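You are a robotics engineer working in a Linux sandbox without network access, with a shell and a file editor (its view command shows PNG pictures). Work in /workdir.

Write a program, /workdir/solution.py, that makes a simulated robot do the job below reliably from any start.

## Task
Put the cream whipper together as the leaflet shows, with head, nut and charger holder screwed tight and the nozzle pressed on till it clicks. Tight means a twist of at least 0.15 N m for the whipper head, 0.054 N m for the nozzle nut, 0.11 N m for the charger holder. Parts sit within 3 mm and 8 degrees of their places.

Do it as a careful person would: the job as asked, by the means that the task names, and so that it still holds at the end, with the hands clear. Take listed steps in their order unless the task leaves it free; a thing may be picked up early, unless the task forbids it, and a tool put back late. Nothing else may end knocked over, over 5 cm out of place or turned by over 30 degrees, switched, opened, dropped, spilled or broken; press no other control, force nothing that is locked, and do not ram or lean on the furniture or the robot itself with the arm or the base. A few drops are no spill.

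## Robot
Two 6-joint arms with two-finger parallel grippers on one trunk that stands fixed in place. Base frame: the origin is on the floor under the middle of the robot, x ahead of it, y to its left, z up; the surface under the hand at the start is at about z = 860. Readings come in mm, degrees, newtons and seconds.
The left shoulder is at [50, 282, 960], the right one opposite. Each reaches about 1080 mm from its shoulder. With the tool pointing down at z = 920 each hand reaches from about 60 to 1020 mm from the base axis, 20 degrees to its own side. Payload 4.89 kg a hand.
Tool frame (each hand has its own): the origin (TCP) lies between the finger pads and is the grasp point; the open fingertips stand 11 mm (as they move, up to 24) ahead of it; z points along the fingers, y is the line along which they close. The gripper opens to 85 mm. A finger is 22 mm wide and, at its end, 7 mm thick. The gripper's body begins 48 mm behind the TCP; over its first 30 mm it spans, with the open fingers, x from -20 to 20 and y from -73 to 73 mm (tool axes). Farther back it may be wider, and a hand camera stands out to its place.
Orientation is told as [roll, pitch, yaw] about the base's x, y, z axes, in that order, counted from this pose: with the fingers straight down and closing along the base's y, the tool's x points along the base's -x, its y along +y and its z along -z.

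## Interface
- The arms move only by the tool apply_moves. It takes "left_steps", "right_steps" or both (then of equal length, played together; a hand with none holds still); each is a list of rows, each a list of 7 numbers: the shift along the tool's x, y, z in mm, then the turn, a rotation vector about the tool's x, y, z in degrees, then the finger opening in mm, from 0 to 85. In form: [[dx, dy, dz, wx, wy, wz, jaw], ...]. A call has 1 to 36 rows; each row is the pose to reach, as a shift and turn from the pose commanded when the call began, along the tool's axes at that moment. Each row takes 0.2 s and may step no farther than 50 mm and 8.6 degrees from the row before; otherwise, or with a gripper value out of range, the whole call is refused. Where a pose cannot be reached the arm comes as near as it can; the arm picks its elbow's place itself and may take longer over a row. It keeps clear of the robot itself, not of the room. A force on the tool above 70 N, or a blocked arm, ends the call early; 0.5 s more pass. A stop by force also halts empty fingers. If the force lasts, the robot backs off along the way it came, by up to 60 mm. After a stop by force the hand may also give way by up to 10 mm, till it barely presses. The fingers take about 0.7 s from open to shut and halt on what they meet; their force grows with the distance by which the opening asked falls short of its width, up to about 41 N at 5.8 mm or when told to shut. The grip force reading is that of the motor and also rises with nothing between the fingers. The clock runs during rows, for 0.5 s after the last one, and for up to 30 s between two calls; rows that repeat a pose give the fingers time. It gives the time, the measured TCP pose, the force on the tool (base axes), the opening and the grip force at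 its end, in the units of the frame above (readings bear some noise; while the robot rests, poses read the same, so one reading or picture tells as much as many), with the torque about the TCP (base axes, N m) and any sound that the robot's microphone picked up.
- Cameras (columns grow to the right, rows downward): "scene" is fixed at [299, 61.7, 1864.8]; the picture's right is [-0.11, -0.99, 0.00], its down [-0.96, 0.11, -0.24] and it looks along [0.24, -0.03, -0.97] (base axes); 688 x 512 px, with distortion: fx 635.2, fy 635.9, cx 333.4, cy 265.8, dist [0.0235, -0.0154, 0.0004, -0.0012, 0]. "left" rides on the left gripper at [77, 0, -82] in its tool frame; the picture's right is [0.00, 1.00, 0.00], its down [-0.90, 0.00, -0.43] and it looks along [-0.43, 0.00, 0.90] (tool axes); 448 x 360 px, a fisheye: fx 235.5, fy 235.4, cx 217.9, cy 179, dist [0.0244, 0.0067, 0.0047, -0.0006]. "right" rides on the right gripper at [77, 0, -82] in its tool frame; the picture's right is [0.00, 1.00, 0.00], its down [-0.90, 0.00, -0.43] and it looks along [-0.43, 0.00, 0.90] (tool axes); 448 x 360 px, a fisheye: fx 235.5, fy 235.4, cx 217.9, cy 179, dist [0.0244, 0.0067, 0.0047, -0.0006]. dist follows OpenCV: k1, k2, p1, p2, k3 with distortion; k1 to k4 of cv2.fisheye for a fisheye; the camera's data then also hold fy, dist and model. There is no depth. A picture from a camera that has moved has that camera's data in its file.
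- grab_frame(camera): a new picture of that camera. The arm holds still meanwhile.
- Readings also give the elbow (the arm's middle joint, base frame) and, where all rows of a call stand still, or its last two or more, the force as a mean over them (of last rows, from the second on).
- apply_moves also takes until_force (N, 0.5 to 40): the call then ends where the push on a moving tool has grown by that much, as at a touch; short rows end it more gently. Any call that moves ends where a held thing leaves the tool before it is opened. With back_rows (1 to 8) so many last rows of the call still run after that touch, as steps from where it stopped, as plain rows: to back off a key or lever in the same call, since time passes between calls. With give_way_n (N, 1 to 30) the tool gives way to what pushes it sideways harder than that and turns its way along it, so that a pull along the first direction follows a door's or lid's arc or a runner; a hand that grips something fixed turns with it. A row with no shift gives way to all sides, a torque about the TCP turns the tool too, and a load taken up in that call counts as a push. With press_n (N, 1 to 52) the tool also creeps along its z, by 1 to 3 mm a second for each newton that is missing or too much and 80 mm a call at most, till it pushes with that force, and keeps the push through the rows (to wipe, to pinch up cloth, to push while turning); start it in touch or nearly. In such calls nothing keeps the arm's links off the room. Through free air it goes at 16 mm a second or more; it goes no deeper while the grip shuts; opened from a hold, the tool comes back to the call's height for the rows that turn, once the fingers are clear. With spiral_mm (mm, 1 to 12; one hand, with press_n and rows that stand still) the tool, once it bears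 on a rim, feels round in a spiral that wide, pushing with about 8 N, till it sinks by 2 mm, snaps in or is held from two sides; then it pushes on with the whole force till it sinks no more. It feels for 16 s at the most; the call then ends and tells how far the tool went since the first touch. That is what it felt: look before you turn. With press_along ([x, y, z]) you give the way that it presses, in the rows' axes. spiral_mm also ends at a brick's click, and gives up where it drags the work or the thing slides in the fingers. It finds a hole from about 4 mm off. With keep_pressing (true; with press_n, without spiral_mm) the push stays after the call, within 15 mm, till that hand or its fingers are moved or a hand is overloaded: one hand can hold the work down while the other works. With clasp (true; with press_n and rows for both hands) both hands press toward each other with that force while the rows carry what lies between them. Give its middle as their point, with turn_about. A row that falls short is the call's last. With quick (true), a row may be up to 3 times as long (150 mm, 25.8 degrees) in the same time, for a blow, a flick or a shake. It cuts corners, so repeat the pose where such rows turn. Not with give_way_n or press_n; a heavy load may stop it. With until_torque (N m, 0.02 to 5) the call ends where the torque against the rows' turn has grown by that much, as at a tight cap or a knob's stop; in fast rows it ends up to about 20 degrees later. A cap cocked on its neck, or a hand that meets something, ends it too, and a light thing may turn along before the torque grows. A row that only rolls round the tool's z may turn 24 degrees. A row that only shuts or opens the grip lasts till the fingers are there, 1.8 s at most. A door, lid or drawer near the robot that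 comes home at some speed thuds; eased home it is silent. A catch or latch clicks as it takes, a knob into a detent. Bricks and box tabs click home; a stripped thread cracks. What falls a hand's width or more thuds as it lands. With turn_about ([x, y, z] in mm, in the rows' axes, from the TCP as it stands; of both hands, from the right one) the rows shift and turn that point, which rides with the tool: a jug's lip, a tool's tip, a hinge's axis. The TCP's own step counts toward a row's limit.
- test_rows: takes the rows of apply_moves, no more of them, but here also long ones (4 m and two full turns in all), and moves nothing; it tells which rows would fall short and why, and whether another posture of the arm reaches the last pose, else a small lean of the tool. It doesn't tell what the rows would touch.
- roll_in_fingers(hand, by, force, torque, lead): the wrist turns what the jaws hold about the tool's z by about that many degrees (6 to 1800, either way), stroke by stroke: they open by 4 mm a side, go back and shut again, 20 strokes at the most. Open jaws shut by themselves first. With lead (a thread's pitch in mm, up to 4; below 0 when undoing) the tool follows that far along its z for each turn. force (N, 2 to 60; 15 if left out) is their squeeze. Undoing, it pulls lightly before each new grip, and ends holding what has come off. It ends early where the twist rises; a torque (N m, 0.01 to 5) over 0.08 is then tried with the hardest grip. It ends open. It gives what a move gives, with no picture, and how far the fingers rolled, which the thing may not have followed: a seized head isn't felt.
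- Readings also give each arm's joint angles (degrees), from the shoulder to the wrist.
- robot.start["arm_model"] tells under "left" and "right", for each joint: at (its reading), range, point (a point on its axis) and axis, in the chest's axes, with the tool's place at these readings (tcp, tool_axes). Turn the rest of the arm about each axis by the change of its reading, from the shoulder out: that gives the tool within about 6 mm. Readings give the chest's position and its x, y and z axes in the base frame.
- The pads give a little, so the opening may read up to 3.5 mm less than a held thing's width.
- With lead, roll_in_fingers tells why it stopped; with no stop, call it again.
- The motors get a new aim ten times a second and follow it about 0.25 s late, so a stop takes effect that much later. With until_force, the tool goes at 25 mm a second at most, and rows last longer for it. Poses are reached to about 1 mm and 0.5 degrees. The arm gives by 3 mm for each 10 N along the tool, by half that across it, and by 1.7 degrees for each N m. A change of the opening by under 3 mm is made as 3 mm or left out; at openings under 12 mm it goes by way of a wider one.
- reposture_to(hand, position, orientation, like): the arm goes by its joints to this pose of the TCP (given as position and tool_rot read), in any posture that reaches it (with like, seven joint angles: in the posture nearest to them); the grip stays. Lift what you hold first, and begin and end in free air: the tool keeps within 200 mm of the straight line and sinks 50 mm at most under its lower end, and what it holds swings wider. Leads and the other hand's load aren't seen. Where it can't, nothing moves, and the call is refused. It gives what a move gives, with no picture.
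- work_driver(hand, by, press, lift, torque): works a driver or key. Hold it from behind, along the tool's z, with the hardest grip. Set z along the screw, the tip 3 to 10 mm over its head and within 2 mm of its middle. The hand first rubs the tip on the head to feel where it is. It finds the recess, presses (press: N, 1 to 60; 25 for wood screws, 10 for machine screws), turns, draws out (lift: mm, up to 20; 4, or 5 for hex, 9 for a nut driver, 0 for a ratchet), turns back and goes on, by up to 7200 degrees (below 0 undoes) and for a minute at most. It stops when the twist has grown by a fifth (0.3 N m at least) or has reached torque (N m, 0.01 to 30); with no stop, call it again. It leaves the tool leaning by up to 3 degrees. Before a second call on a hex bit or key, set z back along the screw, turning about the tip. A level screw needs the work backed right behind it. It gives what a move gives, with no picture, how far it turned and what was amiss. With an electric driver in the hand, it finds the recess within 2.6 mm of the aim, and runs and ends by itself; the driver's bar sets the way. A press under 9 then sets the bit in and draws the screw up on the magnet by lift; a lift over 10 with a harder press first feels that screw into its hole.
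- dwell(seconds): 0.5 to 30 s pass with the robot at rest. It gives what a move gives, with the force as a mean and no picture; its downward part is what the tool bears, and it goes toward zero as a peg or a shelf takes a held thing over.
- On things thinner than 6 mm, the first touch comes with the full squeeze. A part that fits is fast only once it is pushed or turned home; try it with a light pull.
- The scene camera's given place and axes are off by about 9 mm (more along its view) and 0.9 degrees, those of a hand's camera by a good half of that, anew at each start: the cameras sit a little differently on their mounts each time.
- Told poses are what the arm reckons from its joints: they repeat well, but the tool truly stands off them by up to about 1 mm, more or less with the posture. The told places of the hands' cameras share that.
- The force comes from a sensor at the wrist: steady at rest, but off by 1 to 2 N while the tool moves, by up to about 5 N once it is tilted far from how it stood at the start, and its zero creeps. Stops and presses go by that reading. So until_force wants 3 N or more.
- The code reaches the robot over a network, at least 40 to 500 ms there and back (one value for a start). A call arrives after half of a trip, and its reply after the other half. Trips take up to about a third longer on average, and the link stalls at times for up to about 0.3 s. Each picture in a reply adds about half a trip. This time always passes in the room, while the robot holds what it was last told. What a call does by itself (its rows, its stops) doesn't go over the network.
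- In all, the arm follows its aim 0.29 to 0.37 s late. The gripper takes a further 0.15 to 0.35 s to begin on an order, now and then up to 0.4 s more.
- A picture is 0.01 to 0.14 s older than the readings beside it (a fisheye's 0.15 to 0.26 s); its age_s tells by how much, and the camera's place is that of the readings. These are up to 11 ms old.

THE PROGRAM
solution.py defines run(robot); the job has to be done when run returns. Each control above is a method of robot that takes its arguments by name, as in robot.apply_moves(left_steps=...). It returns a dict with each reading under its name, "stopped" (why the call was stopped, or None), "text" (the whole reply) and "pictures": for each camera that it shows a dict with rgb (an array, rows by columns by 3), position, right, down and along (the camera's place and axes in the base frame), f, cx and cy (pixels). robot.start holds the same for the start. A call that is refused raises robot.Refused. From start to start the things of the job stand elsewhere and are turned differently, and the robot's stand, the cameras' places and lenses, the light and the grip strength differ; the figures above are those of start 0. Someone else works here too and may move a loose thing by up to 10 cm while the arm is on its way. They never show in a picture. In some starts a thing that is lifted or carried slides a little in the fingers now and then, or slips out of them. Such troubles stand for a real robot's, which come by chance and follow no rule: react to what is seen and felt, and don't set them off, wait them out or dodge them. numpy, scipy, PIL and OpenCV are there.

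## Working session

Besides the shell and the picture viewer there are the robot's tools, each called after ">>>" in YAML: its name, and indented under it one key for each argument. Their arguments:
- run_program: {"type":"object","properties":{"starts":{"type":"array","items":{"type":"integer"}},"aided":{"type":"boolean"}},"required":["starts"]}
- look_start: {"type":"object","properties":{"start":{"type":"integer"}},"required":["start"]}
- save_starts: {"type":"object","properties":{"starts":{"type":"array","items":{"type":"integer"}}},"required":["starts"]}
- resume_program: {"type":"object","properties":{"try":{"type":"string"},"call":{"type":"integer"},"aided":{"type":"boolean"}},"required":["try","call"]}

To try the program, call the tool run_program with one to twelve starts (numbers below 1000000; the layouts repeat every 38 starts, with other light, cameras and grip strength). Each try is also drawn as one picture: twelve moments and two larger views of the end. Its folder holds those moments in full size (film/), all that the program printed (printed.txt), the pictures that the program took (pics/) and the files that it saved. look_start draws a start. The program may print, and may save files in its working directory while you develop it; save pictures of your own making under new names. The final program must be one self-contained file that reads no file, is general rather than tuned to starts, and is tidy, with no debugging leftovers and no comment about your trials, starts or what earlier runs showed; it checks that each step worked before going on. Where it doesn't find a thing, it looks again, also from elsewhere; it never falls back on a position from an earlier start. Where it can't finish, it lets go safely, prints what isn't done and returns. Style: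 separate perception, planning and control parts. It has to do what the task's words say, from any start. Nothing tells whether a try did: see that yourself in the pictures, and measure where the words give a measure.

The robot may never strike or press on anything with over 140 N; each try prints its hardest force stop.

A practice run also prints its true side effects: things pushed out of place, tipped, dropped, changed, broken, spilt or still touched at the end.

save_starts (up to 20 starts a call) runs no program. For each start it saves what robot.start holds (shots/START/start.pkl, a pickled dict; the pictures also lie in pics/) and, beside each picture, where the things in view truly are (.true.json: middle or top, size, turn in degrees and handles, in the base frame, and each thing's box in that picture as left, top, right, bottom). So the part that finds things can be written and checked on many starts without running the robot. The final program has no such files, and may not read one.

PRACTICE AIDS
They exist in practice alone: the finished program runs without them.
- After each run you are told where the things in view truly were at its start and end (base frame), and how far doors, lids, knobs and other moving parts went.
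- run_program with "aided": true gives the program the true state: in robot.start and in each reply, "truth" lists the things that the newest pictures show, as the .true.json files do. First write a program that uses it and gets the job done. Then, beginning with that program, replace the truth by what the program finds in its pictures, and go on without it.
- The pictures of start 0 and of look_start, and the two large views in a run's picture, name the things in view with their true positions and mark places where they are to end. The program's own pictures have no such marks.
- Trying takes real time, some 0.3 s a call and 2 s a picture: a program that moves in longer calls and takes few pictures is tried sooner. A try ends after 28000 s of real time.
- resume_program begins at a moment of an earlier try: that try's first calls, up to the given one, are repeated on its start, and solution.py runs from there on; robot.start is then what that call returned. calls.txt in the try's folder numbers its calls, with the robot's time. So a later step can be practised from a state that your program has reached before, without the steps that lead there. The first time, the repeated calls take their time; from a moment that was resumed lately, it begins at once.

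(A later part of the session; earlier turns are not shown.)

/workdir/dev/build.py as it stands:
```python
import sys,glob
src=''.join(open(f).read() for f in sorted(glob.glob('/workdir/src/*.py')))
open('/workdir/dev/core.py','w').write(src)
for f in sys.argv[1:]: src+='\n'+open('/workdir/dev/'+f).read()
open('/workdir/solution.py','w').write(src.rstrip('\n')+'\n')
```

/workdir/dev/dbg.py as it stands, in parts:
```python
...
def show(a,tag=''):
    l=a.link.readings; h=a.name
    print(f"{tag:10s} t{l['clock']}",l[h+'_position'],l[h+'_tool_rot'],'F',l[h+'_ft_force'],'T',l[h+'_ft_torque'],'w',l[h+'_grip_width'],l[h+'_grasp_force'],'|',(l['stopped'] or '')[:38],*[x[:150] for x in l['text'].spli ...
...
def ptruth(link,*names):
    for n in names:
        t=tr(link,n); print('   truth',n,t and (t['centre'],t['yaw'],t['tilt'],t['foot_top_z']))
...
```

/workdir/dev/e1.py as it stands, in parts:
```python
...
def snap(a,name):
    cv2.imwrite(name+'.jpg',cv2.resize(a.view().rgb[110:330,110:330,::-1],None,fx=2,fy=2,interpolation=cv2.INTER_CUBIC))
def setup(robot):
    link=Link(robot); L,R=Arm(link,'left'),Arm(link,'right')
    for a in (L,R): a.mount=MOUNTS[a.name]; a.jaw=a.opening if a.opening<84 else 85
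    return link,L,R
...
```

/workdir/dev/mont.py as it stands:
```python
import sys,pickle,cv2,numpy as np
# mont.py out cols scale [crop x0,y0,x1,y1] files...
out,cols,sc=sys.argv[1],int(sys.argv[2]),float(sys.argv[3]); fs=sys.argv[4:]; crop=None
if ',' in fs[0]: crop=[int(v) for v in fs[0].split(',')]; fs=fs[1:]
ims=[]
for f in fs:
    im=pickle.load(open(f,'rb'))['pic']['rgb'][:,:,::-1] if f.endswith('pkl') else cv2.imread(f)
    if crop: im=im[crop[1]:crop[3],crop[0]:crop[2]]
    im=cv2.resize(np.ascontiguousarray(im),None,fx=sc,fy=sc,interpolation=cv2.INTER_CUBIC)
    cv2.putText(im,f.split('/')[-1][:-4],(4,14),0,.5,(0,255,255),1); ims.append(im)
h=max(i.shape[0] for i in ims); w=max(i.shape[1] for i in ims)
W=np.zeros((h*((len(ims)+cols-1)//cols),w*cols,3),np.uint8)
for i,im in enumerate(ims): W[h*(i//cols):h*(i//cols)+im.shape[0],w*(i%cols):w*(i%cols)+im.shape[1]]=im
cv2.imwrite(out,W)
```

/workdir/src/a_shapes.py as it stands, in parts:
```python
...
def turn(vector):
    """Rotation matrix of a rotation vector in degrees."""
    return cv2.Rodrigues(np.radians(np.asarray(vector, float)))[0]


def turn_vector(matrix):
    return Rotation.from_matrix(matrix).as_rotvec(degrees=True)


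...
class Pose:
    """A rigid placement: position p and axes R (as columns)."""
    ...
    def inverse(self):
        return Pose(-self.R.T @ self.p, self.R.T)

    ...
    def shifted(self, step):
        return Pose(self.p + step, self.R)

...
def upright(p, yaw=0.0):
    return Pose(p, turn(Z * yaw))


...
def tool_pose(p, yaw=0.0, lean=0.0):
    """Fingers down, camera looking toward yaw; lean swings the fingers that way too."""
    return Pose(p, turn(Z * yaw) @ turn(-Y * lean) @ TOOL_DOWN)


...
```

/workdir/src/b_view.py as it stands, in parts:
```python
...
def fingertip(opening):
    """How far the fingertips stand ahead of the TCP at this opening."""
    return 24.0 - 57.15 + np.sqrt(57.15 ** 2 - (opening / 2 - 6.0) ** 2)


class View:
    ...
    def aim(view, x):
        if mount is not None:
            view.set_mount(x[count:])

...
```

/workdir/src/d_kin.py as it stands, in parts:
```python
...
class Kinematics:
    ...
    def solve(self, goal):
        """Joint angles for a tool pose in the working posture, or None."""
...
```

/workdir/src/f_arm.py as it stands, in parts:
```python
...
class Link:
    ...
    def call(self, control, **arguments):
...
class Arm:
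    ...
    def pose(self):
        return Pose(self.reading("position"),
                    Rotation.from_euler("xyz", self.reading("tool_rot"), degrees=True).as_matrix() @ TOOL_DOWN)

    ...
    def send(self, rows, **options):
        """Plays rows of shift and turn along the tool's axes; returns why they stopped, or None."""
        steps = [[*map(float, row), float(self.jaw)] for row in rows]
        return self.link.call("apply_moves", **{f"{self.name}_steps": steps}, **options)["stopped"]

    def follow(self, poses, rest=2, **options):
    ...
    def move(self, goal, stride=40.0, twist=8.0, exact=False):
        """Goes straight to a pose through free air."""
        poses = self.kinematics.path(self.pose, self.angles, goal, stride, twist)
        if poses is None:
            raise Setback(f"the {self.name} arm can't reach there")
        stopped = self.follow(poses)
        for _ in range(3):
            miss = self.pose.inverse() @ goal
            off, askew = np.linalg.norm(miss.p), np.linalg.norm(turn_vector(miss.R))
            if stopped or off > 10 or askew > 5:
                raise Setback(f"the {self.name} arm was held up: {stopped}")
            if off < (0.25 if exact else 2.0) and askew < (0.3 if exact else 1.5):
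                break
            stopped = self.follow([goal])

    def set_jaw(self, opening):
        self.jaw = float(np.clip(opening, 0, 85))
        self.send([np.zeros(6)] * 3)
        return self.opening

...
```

View /workdir/dev/a.jpg

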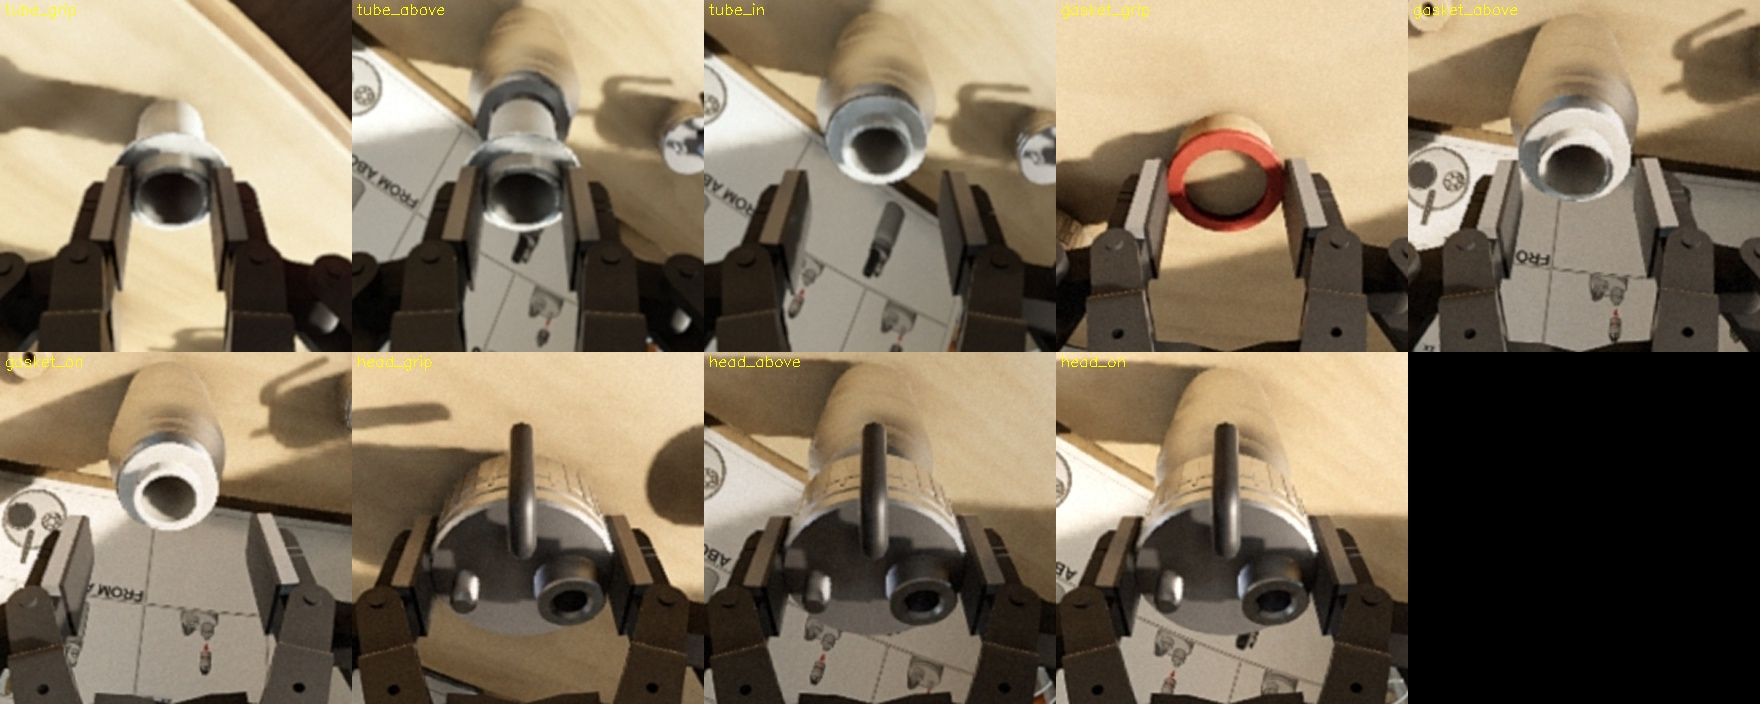

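```bash
cd /workdir && R=runs/006_start0; ls -l --time-style=full-iso $R | awk '{print $7,$9}' | sort | cut -c1-8,19-; tail -32 $R/calls.txt | tr '\n' ';'; python3 -c "
from PIL import Image
im=Image.open('$R/film.png'); print(im.size); im.crop((0,600,1280,1000)).save('dev/a.png')"
```

```text
 
00:00:00 calls.txt
00:00:00 film.png
12:19:43 solution.py
12:22:37 bottle.jpg
12:22:59 tube.jpg
12:23:20 tube_grip.jpg
12:23:43 tube_above.jpg
12:24:08 tube_in.jpg
12:24:39 tube2.jpg
12:25:00 gasket.jpg
12:25:18 gasket_grip.jpg
12:25:36 gasket_above.jpg
12:25:53 gasket_on.jpg
12:26:19 head.jpg
12:26:35 head_grip.jpg
12:27:03 head_above.jpg
12:27:17 pics
12:27:17 head_on.jpg
12:27:17 printed.txt
12:28:27 film
122 200.2 s apply_moves;123 200.3 s grab_frame;124 205.6 s apply_moves;125 207.4 s apply_moves;126 208.8 s apply_moves;127 208.9 s grab_frame;128 210.9 s apply_moves;129 212.3 s apply_moves;130 215.4 s apply_moves;131 217.4 s apply_moves;132 218.8 s apply_moves;133 220.1 s apply_moves;134 221.5 s apply_moves;135 221.6 s grab_frame;136 225.2 s apply_moves;137 225.4 s grab_frame;138 226.9 s apply_moves;139 228.4 s apply_moves;140 229.8 s apply_moves;141 231.2 s apply_moves;142 232.5 s apply_moves;143 234.7 s apply_moves;144 234.8 s grab_frame;145 237.1 s apply_moves;146 239.2 s apply_moves;147 240.6 s apply_moves;148 242.0 s apply_moves;149 243.3 s apply_moves;150 244.7 s apply_moves;151 244.8 s grab_frame;152 249.1 s apply_moves;153 249.2 s grab_frame;(1280, 1000)
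```

View /workdir/dev/a.png

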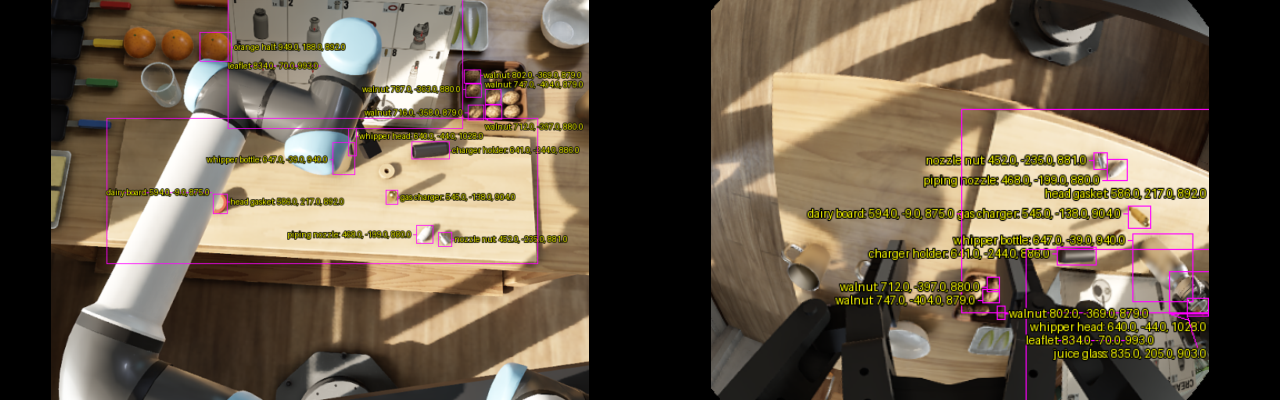

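```bash
cd /workdir
grep -n " 18[0-9]\.\| 19[0-2]\." runs/006_start0/calls.txt; sed -i 's/off < (0.25 if exact else 2.0) and askew < (0.3 if exact else 1.5)/off < (0.7 if exact else 2.5) and askew < (0.6 if exact else 1.5)/' src/f_arm.py
cat > dev/x.py <<'E'
def run(robot):
    link,L,R=setup(robot)
    k=upright([586.02,216.2,890])
    for w in (40,37,34):
        L.set_jaw(56); g=tool_pose(k.p+Z*(1.0+fingertip(w)),0); L.move(g,exact=True)
        L.set_jaw(w); show(L,f'grip{w}'); snap(L,f'g{w}')
        L.move(g.shifted(Z*8)); show(L,'up'); snap(L,f'u{w}'); ptruth(link,'gasket'); L.move(g)
    L.set_jaw(56); snap(L,'open');  ptruth(link,'gasket')
E
python3 dev/build.py dbg.py e1.py x.py
```

```text
110:110 182.0 s apply_moves
111:111 183.8 s apply_moves
112:112 185.1 s apply_moves
113:113 186.5 s apply_moves
114:114 187.9 s apply_moves
115:115 190.0 s apply_moves
116:116 190.1 s grab_frame
117:117 192.2 s apply_moves
```

>>> resume_program:
  try: "runs/006_start0"
  call: 114
  aided: true

```text
start 0: the program crashed; ended at 198 s after 8 calls; force stops 0; side effects: none; picture: runs/007_start0/film.png
truly, at the start (base frame, mm): whipper bottle middle [648.0, -42.0, 939.0], turned -42.0 degrees; measuring tube middle [496.0, -57.0, 898.0], turned -6.0 degrees; head gasket middle [586.0, 216.0, 892.0], turned -101.0 degrees; gas charger middle [545.0, -138.0, 904.0], turned -82.0 degrees; whipper head middle [635.0, 119.0, 894.0], turned 113.0 degrees; nozzle nut middle [454.0, -238.0, 881.0], turned 27.0 degrees; piping nozzle middle [469.0, -198.0, 880.0], turned 129.0 degrees; charger holder middle [636.0, -244.0, 886.0], turned -3.0 degrees; walnut middle [716.0, -358.0, 879.0], turned 132.0 degrees; walnut middle [712.0, -397.0,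 880.0], turned 86.0 degrees; dairy board middle [594.0, -9.0, 875.0], turned -101.0 degrees; walnut middle [707.0, -436.0, 880.0], turned 101.0 degrees; walnut middle [767.0, -363.0, 880.0], turned 111.0 degrees
truly, at the end (base frame, mm): whipper bottle middle [648.0, -42.0, 939.0], turned -42.0 degrees; measuring tube middle [648.0, -41.0, 991.0], turned -6.0 degrees; head gasket middle [586.0, 219.0, 892.0], turned -102.0 degrees; gas charger middle [545.0, -138.0, 904.0], turned -82.0 degrees; whipper head middle [635.0, 119.0, 894.0], turned 113.0 degrees; nozzle nut middle [452.0, -235.0, 881.0], turned 118.0 degrees; piping nozzle middle [468.0, -199.0, 880.0], turned -138.0 degrees; charger holder middle [641.0, -244.0, 886.0], turned 1.0 degrees; dairy board middle [594.0, -9.0, 875.0], turned -101.0 degrees; juice glass middle [835.0, 205.0, 903.0], turned 79.0 degrees; juice glass middle [854.0, 303.0, 903.0], turned 79.0 degrees; orange half middle [949.0, 188.0, 892.0], turned 79.0 degrees; raclette cheese slice middle [635.0, 581.0, 868.0]; cheese plate middle [673.0, 573.0, 864.0], turned 79.0 degrees; leaflet middle [834.0, -70.0, 993.0], turned -101.0 degrees; raclette cheese slice middle [710.0, 566.0, 868.0]
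grip40     t197.1 [586.5, 215.3, 915.8] [-0.1, 0.0, 0.1] F [-1.2, -2.9, 5.4] T [0.15, 0.04, 0.0] w 39.1 3.1 | 
Traceback (most recent call last):
  File "solution.py", line 599, in run
    L.move(g.shifted(Z*8)); show(L,'up'); snap(L,f'u{w}'); ptruth(link,'gasket'); L.move(g)
    ~~~~~~^^^^^^^^^^^^^^^^
  File "solution.py", line 526, in move
    raise Setback(f"the {self.name} arm was held up: {stopped}")
<run_path>.Setback: the left arm was held up: stopped in row 3 (left hand): the held thing left the tool; the commanded pose is now the measured one
```

```bash
cd /workdir; R=$(ls -d runs/* | tail -1); echo $R; python3 dev/mont.py dev/a.jpg 4 1 $R/g40.jpg $R/g37.jpg $R/g34.jpg $R/open.jpg $R/u40.jpg $R/u37.jpg $R/u34.jpg
```

```text
runs/007_start0[ WARN:0@0.009] global loadsave.cpp:275 findDecoder imread_('runs/007_start0/g37.jpg'): can't open/read file: check file path/integrity
Traceback (most recent call last):
  File "/workdir/dev/mont.py", line 9, in <module>
    im=cv2.resize(np.ascontiguousarray(im),None,fx=sc,fy=sc,interpolation=cv2.INTER_CUBIC)
cv2.error: OpenCV(4.12.0) :-1: error: (-5:Bad argument) in function 'resize'
> Overload resolution failed:
>  - src data type = object is not supported
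>  - Expected Ptr<cv::UMat> for argument 'src'
```

View /workdir/dev/a.jpg

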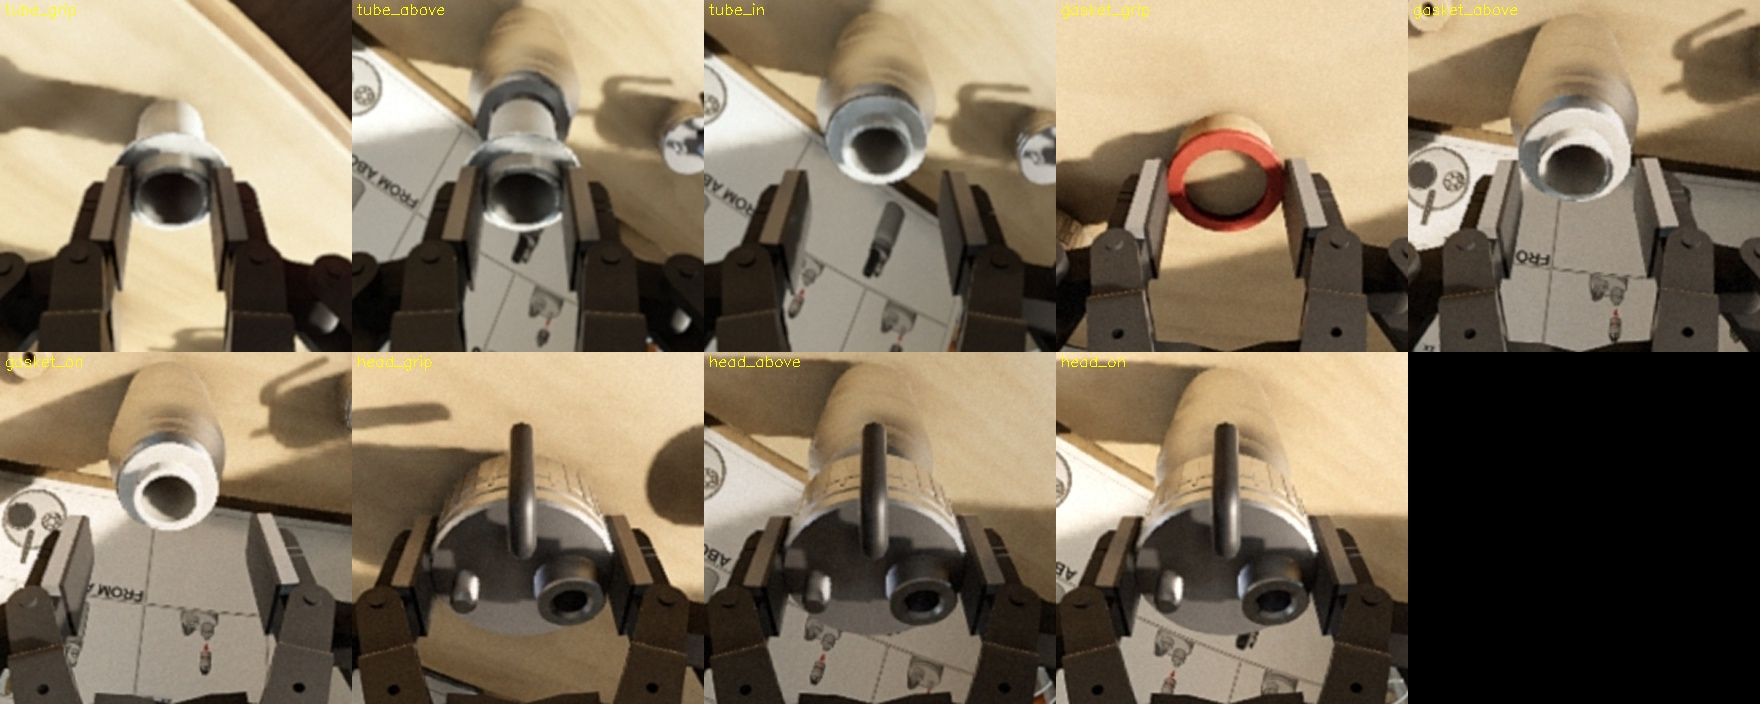

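```bash
cd /workdir; R=runs/007_start0; ls $R $R/pics; cat $R/calls.txt | tail -9; python3 dev/mont.py dev/a.jpg 2 2.2 60,80,380,330 runs/006_start0/gasket_grip.jpg $R/g40.jpg;  python3 dev/mont.py dev/b.jpg 1 7 170,140,270,220 runs/004_start0/gasket1.pkl
```

```text
runs/007_start0:
calls.txt
film
film.png
g40.jpg
pics
printed.txt
solution.py

runs/007_start0/pics:
150_left.json
150_left.png
114 187.9 s apply_moves
115 189.2 s apply_moves
116 190.6 s apply_moves
117 192.0 s apply_moves
118 193.3 s apply_moves
119 194.7 s apply_moves
120 197.1 s apply_moves
121 197.2 s grab_frame
122 198.2 s apply_moves
```

View /workdir/dev/a.jpg

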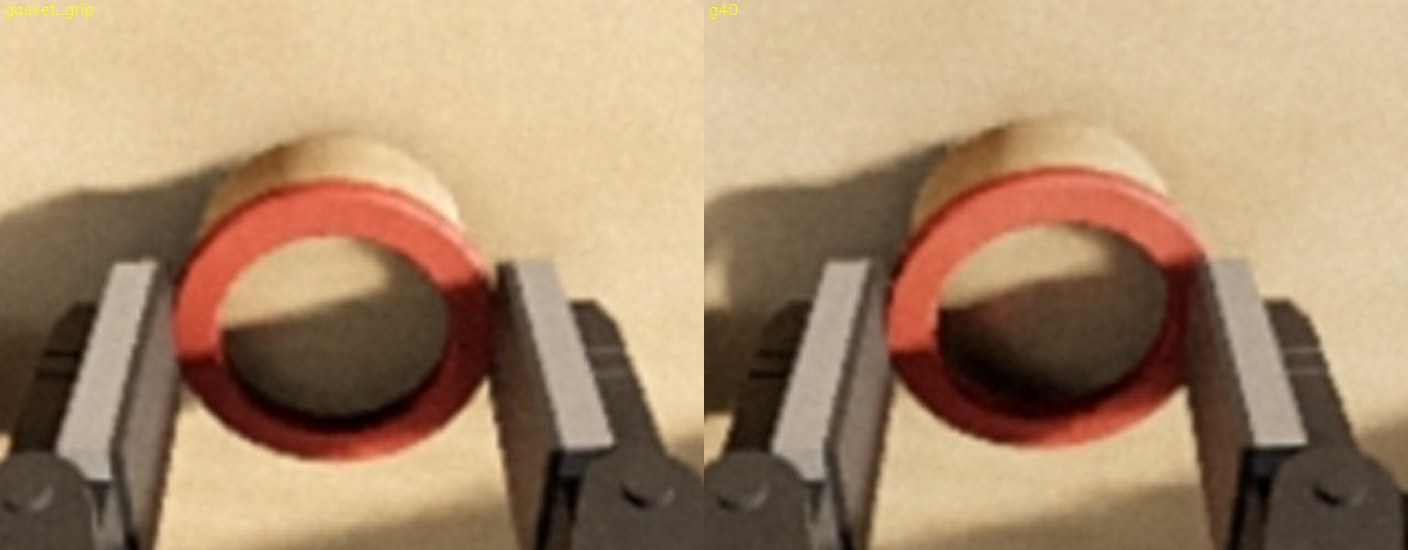

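View /workdir/dev/b.jpg

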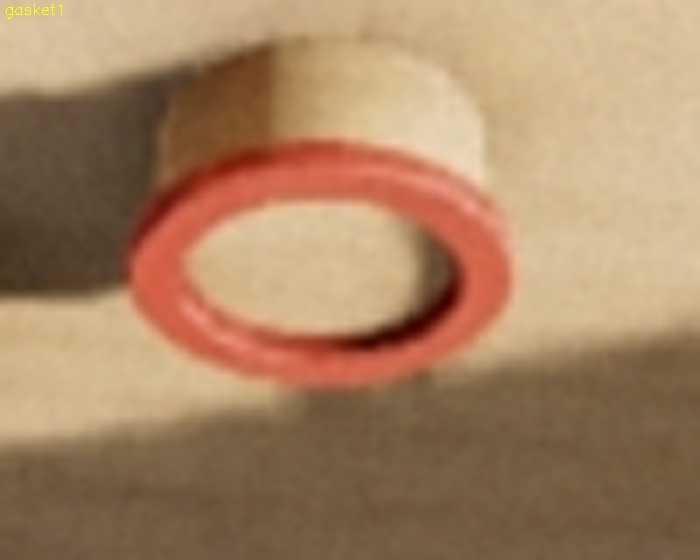

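```bash
cd /workdir && cat > dev/x.py <<'E'
def run(robot):
    link,L,R=setup(robot); L.jaw=56
    k=upright([586.02,216.2,890])
    for i in range(4):
        L.send([np.zeros(6)]*2); show(L,'null')
    for d in (.5,.5,-1,-2,2):
        L.send([[d,0,0,0,0,0]]*3); show(L,f'dx{d}')
    for w,dz in ((41,-3),(39.5,-2),(38,-3)):
        L.set_jaw(56); g=tool_pose(k.p+Z*(dz+fingertip(w)),0); print(L.follow([g])); show(L,'at')
        L.set_jaw(w); show(L,f'grip{w}'); snap(L,f'g{int(w)}')
        print(L.follow([g.shifted(Z*4),g.shifted(Z*8),g.shifted(Z*12)])); show(L,'up'); snap(L,f'u{int(w)}'); ptruth(link,'gasket'); print(L.follow([g.shifted(Z*6),g]))
    L.set_jaw(56); snap(L,'open');  ptruth(link,'gasket')
E
python3 dev/build.py dbg.py e1.py x.py
```

```text
(no output)
```

>>> resume_program:
  try: "runs/006_start0"
  call: 114
  aided: true

```text
start 0: the program ran to its end; ended at 229 s after 32 calls; force stops 0; side effects: none; picture: runs/008_start0/film.png
truly, at the start (base frame, mm): whipper bottle middle [648.0, -42.0, 939.0], turned -42.0 degrees; measuring tube middle [496.0, -57.0, 898.0], turned -6.0 degrees; head gasket middle [586.0, 216.0, 892.0], turned -101.0 degrees; gas charger middle [545.0, -138.0, 904.0], turned -82.0 degrees; whipper head middle [635.0, 119.0, 894.0], turned 113.0 degrees; nozzle nut middle [454.0, -238.0, 881.0], turned 27.0 degrees; piping nozzle middle [469.0, -198.0, 880.0], turned 129.0 degrees; charger holder middle [636.0, -244.0, 886.0], turned -3.0 degrees; walnut middle [716.0, -358.0, 879.0], turned 132.0 degrees; walnut middle [712.0, -397.0, 880.0], turned 86.0 degrees; dairy board middle [594.0, -9.0, 875.0], turned -101.0 degrees; walnut middle [707.0, -436.0, 880.0], turned 101.0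 degrees; walnut middle [767.0, -363.0, 880.0], turned 111.0 degrees
truly, at the end (base frame, mm): whipper bottle middle [648.0, -42.0, 939.0], turned -42.0 degrees; measuring tube middle [648.0, -41.0, 991.0], turned -6.0 degrees; head gasket middle [585.0, 216.0, 892.0], turned -103.0 degrees; gas charger middle [545.0, -138.0, 904.0], turned -82.0 degrees; whipper head middle [635.0, 119.0, 894.0], turned 113.0 degrees; nozzle nut middle [452.0, -235.0, 881.0], turned 118.0 degrees; piping nozzle middle [468.0, -199.0, 880.0], turned -138.0 degrees; charger holder middle [641.0, -244.0, 886.0], turned 1.0 degrees; dairy board middle [594.0, -9.0, 875.0], turned -101.0 degrees; juice glass middle [835.0, 205.0, 903.0], turned 79.0 degrees; juice glass middle [854.0, 303.0, 903.0], turned 79.0 degrees; orange half middle [949.0, 188.0, 892.0], turned 79.0 degrees; raclette cheese slice middle [635.0, 581.0, 868.0]; cheese plate middle [673.0, 573.0, 864.0], turned 79.0 degrees; leaflet middle [834.0, -70.0, 993.0], turned -101.0 degrees; raclette cheese slice middle [710.0, 566.0, 868.0]
null       t189.0 [586.0, 216.5, 912.6] [-0.1, 0.1, 0.1] F [-0.5, -1.2, -0.2] T [0.17, -0.06, -0.02] w 56.4 0.0 | 
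null       t190.2 [586.0, 216.5, 912.6] [-0.1, 0.1, 0.1] F [-0.6, -0.9, -0.1] T [0.13, -0.09, -0.02] w 56.4 0.0 | 
null       t191.3 [586.0, 216.5, 912.6] [-0.1, 0.1, 0.1] F [-0.5, -1.0, 0.1] T [0.14, -0.08, -0.02] w 56.4 0.1 | 
null       t192.5 [586.0, 216.5, 912.6] [-0.1, 0.1, 0.1] F [-0.7, -1.2, 0.0] T [0.16, -0.09, -0.02] w 56.4 0.0 | 
dx0.5      t193.9 [586.0, 216.5, 912.6] [-0.1, 0.1, 0.1] F [-0.6, -1.1, -0.2] T [0.15, -0.07, -0.02] w 56.4 0.1 | 
dx0.5      t195.2 [586.0, 216.5, 912.6] [-0.1, 0.1, 0.1] F [-0.6, -1.1, 0.1] T [0.15, -0.07, -0.02] w 56.4 0.1 | 
dx-1       t196.6 [586.0, 216.5, 912.6] [-0.1, 0.1, 0.1] F [-0.5, -0.9, 0.2] T [0.13, -0.06, -0.02] w 56.4 0.0 | 
dx-2       t198.0 [587.8, 216.2, 911.7] [-0.1, 0.1, 0.1] F [-0.4, -0.6, -0.2] T [0.1, -0.07, -0.01] w 56.4 0.0 | 
dx2        t199.3 [586.4, 216.6, 912.4] [-0.1, 0.1, 0.1] F [-0.4, -0.9, -0.5] T [0.12, -0.03, 0.0] w 56.4 0.0 | 
None
at         t202.1 [585.4, 216.6, 908.8] [-0.1, 0.1, 0.1] F [-0.4, -0.5, 0.1] T [0.05, -0.05, -0.01] w 56.4 0.1 | 
grip41     t204.3 [585.3, 216.6, 908.8] [-0.1, -0.4, -0.4] F [-0.5, -0.7, 0.0] T [0.09, -0.05, -0.01] w 41.6 0.3 | 
None
up         t206.3 [586.4, 215.3, 921.0] [-0.1, 0.1, 0.1] F [-0.4, -0.8, -0.4] T [0.12, -0.04, -0.06] w 41.6 1.1 | 
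   truth gasket ([587.0, 216.0, 904.0], -101.0, 0, [902.0, 906.0])
None
None
at         t211.1 [586.4, 216.4, 910.6] [-0.1, 0.1, 0.1] F [-0.1, -0.3, 0.3] T [0.05, -0.01, -0.02] w 56.4 0.0 | 
grip39.5   t213.1 [586.4, 216.4, 910.7] [-0.1, 0.1, 0.1] F [-0.2, -0.4, 0.0] T [0.06, -0.02, -0.01] w 40.5 1.4 | 
None
up         t215.1 [585.5, 216.4, 922.4] [-0.1, 0.1, 0.1] F [-0.3, -0.9, -0.1] T [0.12, -0.02, -0.02] w 39.6 0.1 | 
   truth gasket ([586.0, 217.0, 892.0], -102.0, 0, [890.0, 894.0])
None
None
at         t220.6 [586.6, 216.1, 904.7] [0.1, -0.1, -0.2] F [-0.1, -0.4, 0.0] T [0.04, 0.01, -0.02] w 56.4 0.1 | 
grip38     t222.5 [586.6, 216.0, 904.7] [0.1, -0.1, -0.2] F [-0.3, -0.3, 0.6] T [0.03, 0.01, -0.03] w 38.9 0.8 | 
None
up         t224.5 [585.5, 215.7, 921.5] [0.1, -0.1, 0.3] F [-0.6, -0.7, -0.3] T [0.09, -0.07, -0.02] w 38.9 0.2 | 
   truth gasket ([585.0, 216.0, 900.0], -103.0, 0, [898.0, 902.0])
None
   truth gasket ([585.0, 216.0, 892.0], -103.0, 0, [890.0, 894.0])
```

```bash
cd /workdir
R=runs/008_start0; python3 dev/mont.py dev/a.jpg 3 1.7 60,80,380,330 $R/g41.jpg $R/g39.jpg $R/g38.jpg $R/u41.jpg $R/u39.jpg $R/u38.jpg
cat > dev/x.py <<'E'
def run(robot):
    link,L,R=setup(robot); a=R; aim=a.pose; rng=np.random.default_rng(0)
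    def go(goal,n,rest=2,tag=''):
        nonlocal aim
        st=aim.inverse()@goal; row=np.concatenate([st.p,turn_vector(st.R)])
        q0=a.kinematics.solve(aim); q1=a.kinematics.solve(goal)
        a.send([row*k/n for k in range(1,n+1)]+[row]*rest); aim=goal; rep(tag,q1-q0)
    def rep(tag,dq):
        m=a.pose; e=a.kinematics.solve(m)-a.kinematics.solve(aim)
        print(f'{tag:8s} dq',dq.round(2),'err',(m.p-aim.p).round(1),'eq',e.round(3))
    np.set_printoptions(precision=3,suppress=True,linewidth=200)
    for i in range(4):
        goal=Pose(aim.p+rng.normal(size=3)*20,turn(rng.normal(size=3)*3)@aim.R); go(goal,3,2,'big')
        if i<2: link.call('dwell',seconds=1); rep('dwell',np.zeros(6))
        for k in range(2):
            d=a.pose.inverse()@goal; go(aim@d,1,1,'corr'); print('     miss',(a.pose.p-goal.p).round(1),turn_vector(goal.R.T@a.pose.R).round(2))
    for i in range(8): go(aim.shifted(X*.4),1,0,'x+.4')
    for i in range(8): go(aim.shifted(-X*.4),1,0,'x-.4')
    for i in range(3): go(aim.shifted(-Z*10),10,0,'slow')
    go(aim.shifted(Z*120),3,0,'fast0'); link.call('dwell',seconds=.5); rep('dwell',np.zeros(6))
    go(aim.shifted(-Z*120),3,1,'fast1'); link.call('dwell',seconds=.5); rep('dwell',np.zeros(6))
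E
python3 dev/build.py dbg.py e1.py x.py
```

```text
(no output)
```

View /workdir/dev/a.jpg

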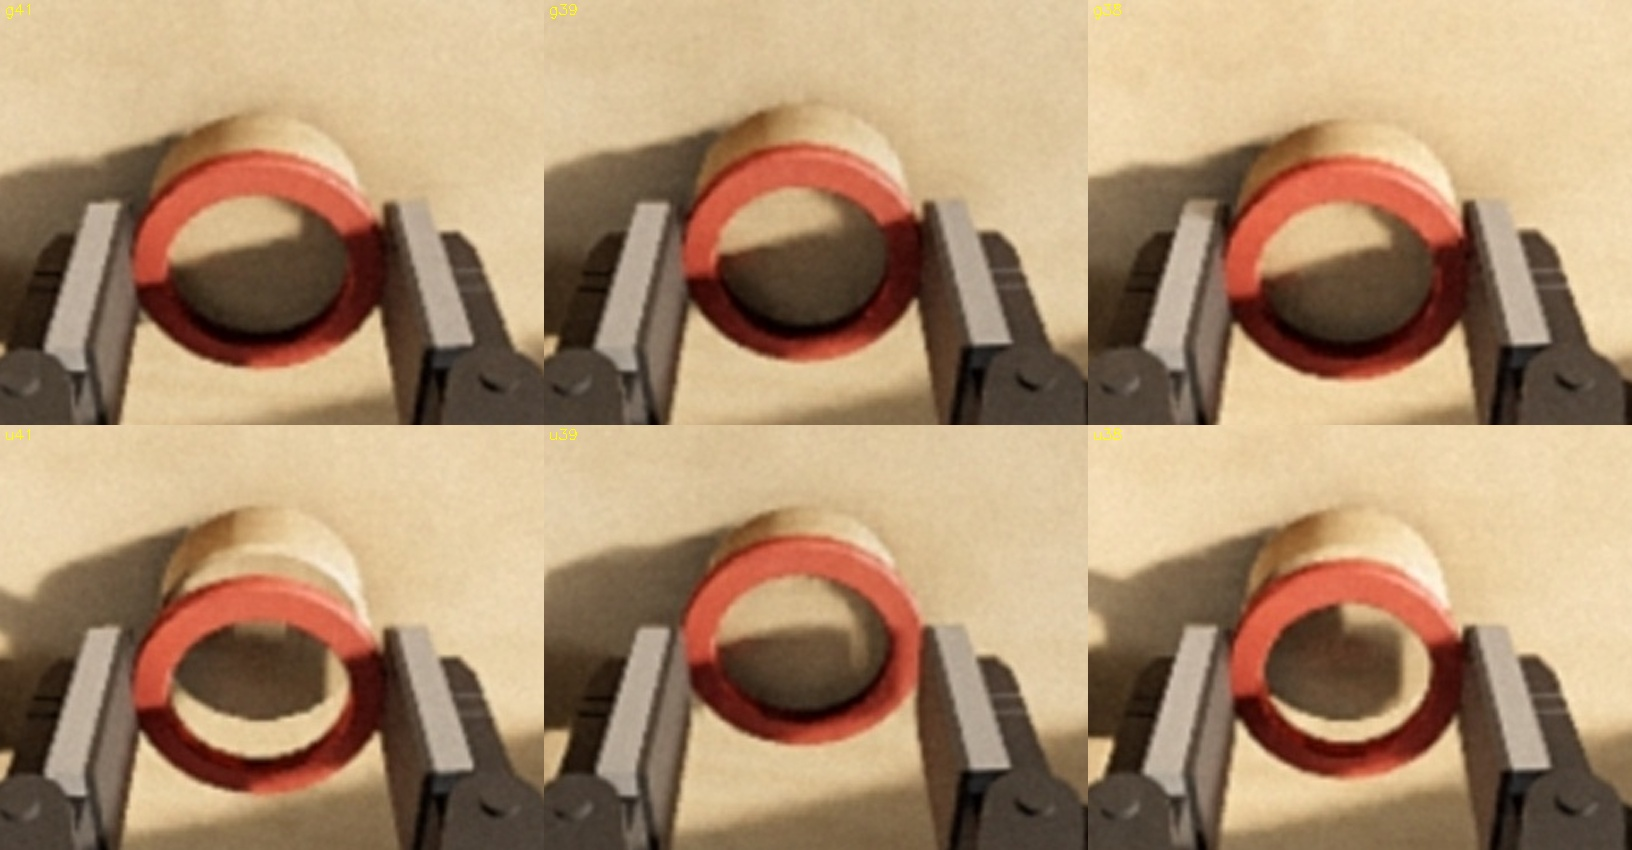

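>>> run_program:
  starts: [0,1]
  aided: true

```text
start 0: the program ran to its end; ended at 49 s after 37 calls; force stops 0; side effects: none; picture: runs/009_start0/film.png
truly, at the start (base frame, mm): whipper bottle middle [648.0, -42.0, 939.0], turned -42.0 degrees; measuring tube middle [496.0, -57.0, 898.0], turned -6.0 degrees; head gasket middle [586.0, 216.0, 892.0], turned -101.0 degrees; gas charger middle [545.0, -138.0, 904.0], turned -82.0 degrees; whipper head middle [635.0, 119.0, 894.0], turned 113.0 degrees; nozzle nut middle [454.0, -238.0, 881.0], turned 27.0 degrees; piping nozzle middle [469.0, -198.0, 880.0], turned 129.0 degrees; charger holder middle [636.0, -244.0, 886.0], turned -3.0 degrees; walnut middle [716.0, -358.0, 879.0], turned 132.0 degrees; walnut middle [712.0, -397.0, 880.0], turned 86.0 degrees; dairy board middle [594.0, -9.0, 875.0], turned -101.0 degrees; walnut middle [707.0, -436.0, 880.0], turned 101.0 degrees; walnut middle [767.0, -363.0, 880.0], turned 111.0 degrees
truly, at the end (base frame, mm): whipper bottle middle [648.0, -42.0, 939.0], turned -42.0 degrees; measuring tube middle [496.0, -57.0, 898.0], turned -6.0 degrees; head gasket middle [586.0, 216.0, 892.0], turned -101.0 degrees; gas charger middle [545.0, -138.0, 904.0], turned -82.0 degrees; whipper head middle [635.0, 119.0, 894.0], turned 113.0 degrees; nozzle nut middle [454.0, -238.0, 881.0], turned 27.0 degrees; piping nozzle middle [469.0, -198.0, 880.0], turned 129.0 degrees; charger holder middle [636.0, -244.0, 886.0], turned -3.0 degrees; dairy board middle [594.0, -9.0, 875.0], turned -101.0 degrees; walnut middle [716.0, -358.0, 879.0], turned 132.0 degrees; walnut middle [712.0, -397.0, 880.0], turned 86.0 degrees;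 leaflet middle [834.0, -70.0, 993.0], turned -101.0 degrees; walnut middle [767.0, -363.0, 880.0], turned 111.0 degrees; walnut middle [707.0, -436.0, 880.0], turned 101.0 degrees; walnut middle [747.0, -404.0, 879.0], turned 122.0 degrees; nut tray middle [757.0, -401.0, 875.0], turned 79.0 degrees
.01] err [-0.5  0.3 -0.1] eq [ 0.096  0.06  -0.082 -0.171  0.087  0.163]
x+.4     dq [-0.01  0.05 -0.04  0.01 -0.   -0.01] err [ 0.1  0.3 -0. ] eq [ 0.08   0.135 -0.164 -0.177  0.085  0.147]
x+.4     dq [-0.01  0.05 -0.04  0.01 -0.   -0.01] err [-0.3  0.3  0.1] eq [ 0.09   0.088 -0.136 -0.197  0.087  0.158]
x+.4     dq [-0.01  0.05 -0.04  0.01 -0.   -0.01] err [0.1 0.2 0.1] eq [ 0.067  0.13  -0.174 -0.192  0.084  0.135]
x+.4     dq [-0.01  0.05 -0.04  0.01 -0.   -0.01] err [-0.3  0.2  0.1] eq [ 0.078  0.081 -0.13  -0.197  0.085  0.145]
x+.4     dq [-0.01  0.05 -0.04  0.01 -0.   -0.01] err [-0.7  0.2  0.1] eq [ 0.088  0.032 -0.086 -0.203  0.086  0.156]
x+.4     dq [-0.01  0.05 -0.04  0.01 -0.   -0.01] err [0.1 0.  0.1] eq [ 0.042  0.117 -0.162 -0.192  0.081  0.11 ]
x-.4     dq [ 0.01 -0.05  0.04 -0.01  0.    0.01] err [0.5 0.  0.1] eq [ 0.032  0.166 -0.206 -0.186  0.08   0.1  ]
x-.4     dq [ 0.01 -0.05  0.04 -0.01  0.    0.01] err [-0.1  0.2  0.2] eq [ 0.072  0.107 -0.168 -0.209  0.085  0.14 ]
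x-.4     dq [ 0.01 -0.05  0.04 -0.01  0.    0.01] err [0.3 0.2 0.2] eq [ 0.062  0.156 -0.212 -0.203  0.084  0.13 ]
x-.4     dq [ 0.01 -0.05  0.04 -0.01  0.    0.01] err [-0.3  0.2  0.2] eq [ 0.078  0.082 -0.146 -0.212  0.085  0.146]
x-.4     dq [ 0.01 -0.05  0.04 -0.01  0.    0.01] err [0.1 0.2 0.1] eq [ 0.067  0.13  -0.173 -0.191  0.084  0.135]
x-.4     dq [ 0.01 -0.05  0.04 -0.01  0.    0.01] err [0.5 0.2 0.2] eq [ 0.057  0.181 -0.233 -0.2    0.083  0.125]
x-.4     dq [ 0.01 -0.05  0.04 -0.01  0.    0.01] err [ 0.1  0.2 -0. ] eq [ 0.067  0.129 -0.157 -0.177  0.084  0.135]
x-.4     dq [ 0.01 -0.05  0.04 -0.01  0.    0.01] err [ 0.5  0.2 -0.1] eq [ 0.057  0.177 -0.185 -0.156  0.083  0.125]
slow     dq [ 0.   -0.12  1.57  1.46  0.    0.  ] err [0.1 0.5 0.3] eq [ 0.105  0.151 -0.222 -0.22   0.088  0.173]
slow     dq [-0.   -0.08  1.54  1.45 -0.   -0.  ] err [-0.1  0.2 -0.2] eq [ 0.073  0.101 -0.103 -0.15   0.085  0.14 ]
slow     dq [-0.   -0.05  1.51  1.46 -0.   -0.  ] err [ 0.   0.6 -0. ] eq [ 0.12   0.142 -0.168 -0.178  0.09   0.188]
fast0    dq [  0.     2.88 -20.52 -17.64   0.     0.  ] err [-0.5  0.2  0.2] eq [ 0.093  0.014 -0.054 -0.092  0.104  0.159]
dwell    dq [0. 0. 0. 0. 0. 0.] err [-0.2  0.2 -0.2] eq [ 0.075  0.091 -0.099 -0.157  0.085  0.143]
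fast1    dq [-0.   -2.88 20.52 17.64 -0.   -0.  ] err [ 0.1 -0.6  0.1] eq [-0.033  0.073 -0.12  -0.19   0.073  0.035]
dwell    dq [0. 0. 0. 0. 0. 0.] err [ 0.2 -0.6  0.2] eq [-0.035  0.086 -0.146 -0.203  0.073  0.033]

start 1: the program ran to its end; ended at 49 s after 37 calls; force stops 0; side effects: none; picture: runs/009_start1/film.png
truly, at the start (base frame, mm): whipper bottle middle [510.0, -42.0, 939.0], turned 153.0 degrees; measuring tube middle [409.0, -238.0, 898.0], turned -52.0 degrees; head gasket middle [406.0, 120.0, 892.0], turned -92.0 degrees; gas charger middle [360.0, -294.0, 904.0], turned 168.0 degrees; whipper head middle [525.0, -163.0, 894.0], turned -88.0 degrees; nozzle nut middle [409.0, -316.0, 881.0], turned -16.0 degrees; piping nozzle middle [321.0, -26.0, 880.0], turned 61.0 degrees; charger holder middle [545.0, -315.0, 886.0], turned 40.0 degrees; juice glass middle [648.0, 161.0, 903.0], turned 88.0 degrees; juice glass middle [651.0, 261.0, 903.0], turned 88.0 degrees; orange half middle [763.0, 162.0, 892.0], turned 88.0 degrees; orange half middle [766.0, 247.0, 892.0], turned 88.0 degrees; dairy board middle [448.0, -102.0, 875.0], turned -92.0 degrees; leaflet middle [689.0, -111.0, 993.0], turned -92.0 degrees; breakfast board middle [765.0, 235.0, 867.0], turned 88.0 degrees; orange half middle [769.0, 332.0, 892.0], turned 88.0 degrees
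truly, at the end (base frame, mm): whipper bottle middle [510.0, -42.0, 939.0], turned 153.0 degrees; measuring tube middle [409.0, -238.0, 898.0], turned -52.0 degrees; head gasket middle [406.0, 120.0, 892.0], turned -92.0 degrees; gas charger middle [360.0, -294.0, 904.0], turned 168.0 degrees; whipper head middle [525.0, -163.0, 894.0], turned -88.0 degrees; nozzle nut middle [409.0, -316.0, 881.0], turned -16.0 degrees; piping nozzle middle [321.0, -26.0, 880.0], turned 61.0 degrees; charger holder middle [545.0, -315.0, 886.0], turned 40.0 degrees; juice glass middle [648.0, 161.0, 903.0], turned 88.0 degrees; juice glass middle [651.0, 261.0, 903.0], turned 88.0 degrees; dairy board middle [448.0, -102.0, 875.0], turned -92.0 degrees; leaflet middle [689.0, -111.0, 993.0], turned -92.0 degrees; orange half middle [763.0, 162.0, 892.0], turned 88.0 degrees; orange half middle [766.0, 247.0, 892.0], turned 88.0 degrees; breakfast board middle [765.0, 235.0, 867.0], turned 88.0 degrees; orange half middle [769.0, 332.0, 892.0], turned 88.0 degrees
 0.3 -0.6] eq [-0.019  0.046 -0.022 -0.171 -0.155  0.   ]
x+.4     dq [-0.02  0.04 -0.03  0.01 -0.   -0.02] err [ 0.2 -0.5 -0.4] eq [-0.157  0.059 -0.06  -0.189 -0.17  -0.138]
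x+.4     dq [-0.02  0.04 -0.03  0.01 -0.   -0.02] err [-0.2 -0.5 -0.3] eq [-0.138  0.018 -0.043 -0.213 -0.168 -0.118]
x+.4     dq [-0.02  0.04 -0.03  0.01 -0.   -0.02] err [ 0.4 -0.1 -0.3] eq [-0.115  0.118 -0.125 -0.196 -0.166 -0.095]
x+.4     dq [-0.02  0.04 -0.04  0.01 -0.   -0.02] err [-0.  -0.1 -0.3] eq [-0.095  0.075 -0.09  -0.206 -0.163 -0.076]
x+.4     dq [-0.02  0.04 -0.04  0.01 -0.   -0.02] err [-0.4 -0.1 -0.3] eq [-0.076  0.031 -0.055 -0.215 -0.161 -0.056]
x+.4     dq [-0.02  0.04 -0.04  0.01 -0.   -0.02] err [ 0.2  0.4 -0.5] eq [-0.04   0.134 -0.109 -0.169 -0.157 -0.02 ]
x-.4     dq [ 0.02 -0.04  0.04 -0.01  0.    0.02] err [ 0.5  0.3 -0.4] eq [-0.067  0.161 -0.145 -0.177 -0.16  -0.048]
x-.4     dq [ 0.02 -0.04  0.04 -0.01  0.    0.02] err [-0.1 -0.1 -0.3] eq [-0.09   0.064 -0.081 -0.208 -0.163 -0.071]
x-.4     dq [ 0.02 -0.04  0.04 -0.01  0.    0.02] err [ 0.4 -0.1 -0.4] eq [-0.115  0.115 -0.107 -0.182 -0.166 -0.095]
x-.4     dq [ 0.02 -0.04  0.03 -0.01  0.    0.02] err [-0.  -0.5 -0.5] eq [-0.148  0.034 -0.026 -0.179 -0.169 -0.128]
x-.4     dq [ 0.02 -0.04  0.03 -0.01  0.    0.02] err [ 0.4 -0.5 -0.5] eq [-0.167  0.077 -0.06  -0.17  -0.172 -0.147]
x-.4     dq [ 0.02 -0.04  0.03 -0.01  0.    0.02] err [ 0.8 -0.5 -0.5] eq [-0.187  0.121 -0.095 -0.16  -0.174 -0.167]
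x-.4     dq [ 0.02 -0.04  0.03 -0.01  0.    0.02] err [-0.3  0.2 -0.3] eq [-0.042  0.068 -0.085 -0.21  -0.158 -0.022]
x-.4     dq [ 0.02 -0.04  0.03 -0.01  0.    0.02] err [ 0.2  0.2 -0.4] eq [-0.066  0.119 -0.111 -0.184 -0.16  -0.047]
slow     dq [ 0.   -0.28  1.72  1.44  0.    0.  ] err [0.1 0.4 0. ] eq [-0.035  0.136 -0.184 -0.242 -0.157 -0.016]
slow     dq [-0.   -0.25  1.68  1.44 -0.   -0.  ] err [0.1 0.2 0.4] eq [-0.061  0.127 -0.235 -0.3   -0.16  -0.042]
slow     dq [-0.   -0.21  1.65  1.44 -0.   -0.  ] err [ 0.1  0.4 -0.1] eq [-0.035  0.132 -0.164 -0.226 -0.157 -0.016]
fast0    dq [  0.     4.86 -22.52 -17.66   0.     0.  ] err [-0.   0.4 -0.4] eq [-0.031  0.116 -0.118 -0.196 -0.156 -0.011]
dwell    dq [0. 0. 0. 0. 0. 0.] err [-0.   0.4 -0.2] eq [-0.031  0.129 -0.162 -0.227 -0.156 -0.011]
fast1    dq [-0.   -4.86 22.52 17.66 -0.   -0.  ] err [-0.2  0.2  0. ] eq [-0.047  0.084 -0.14  -0.25  -0.158 -0.027]
dwell    dq [0. 0. 0. 0. 0. 0.] err [-0.2  0.2  0.1] eq [-0.047  0.086 -0.157 -0.264 -0.158 -0.027]
```

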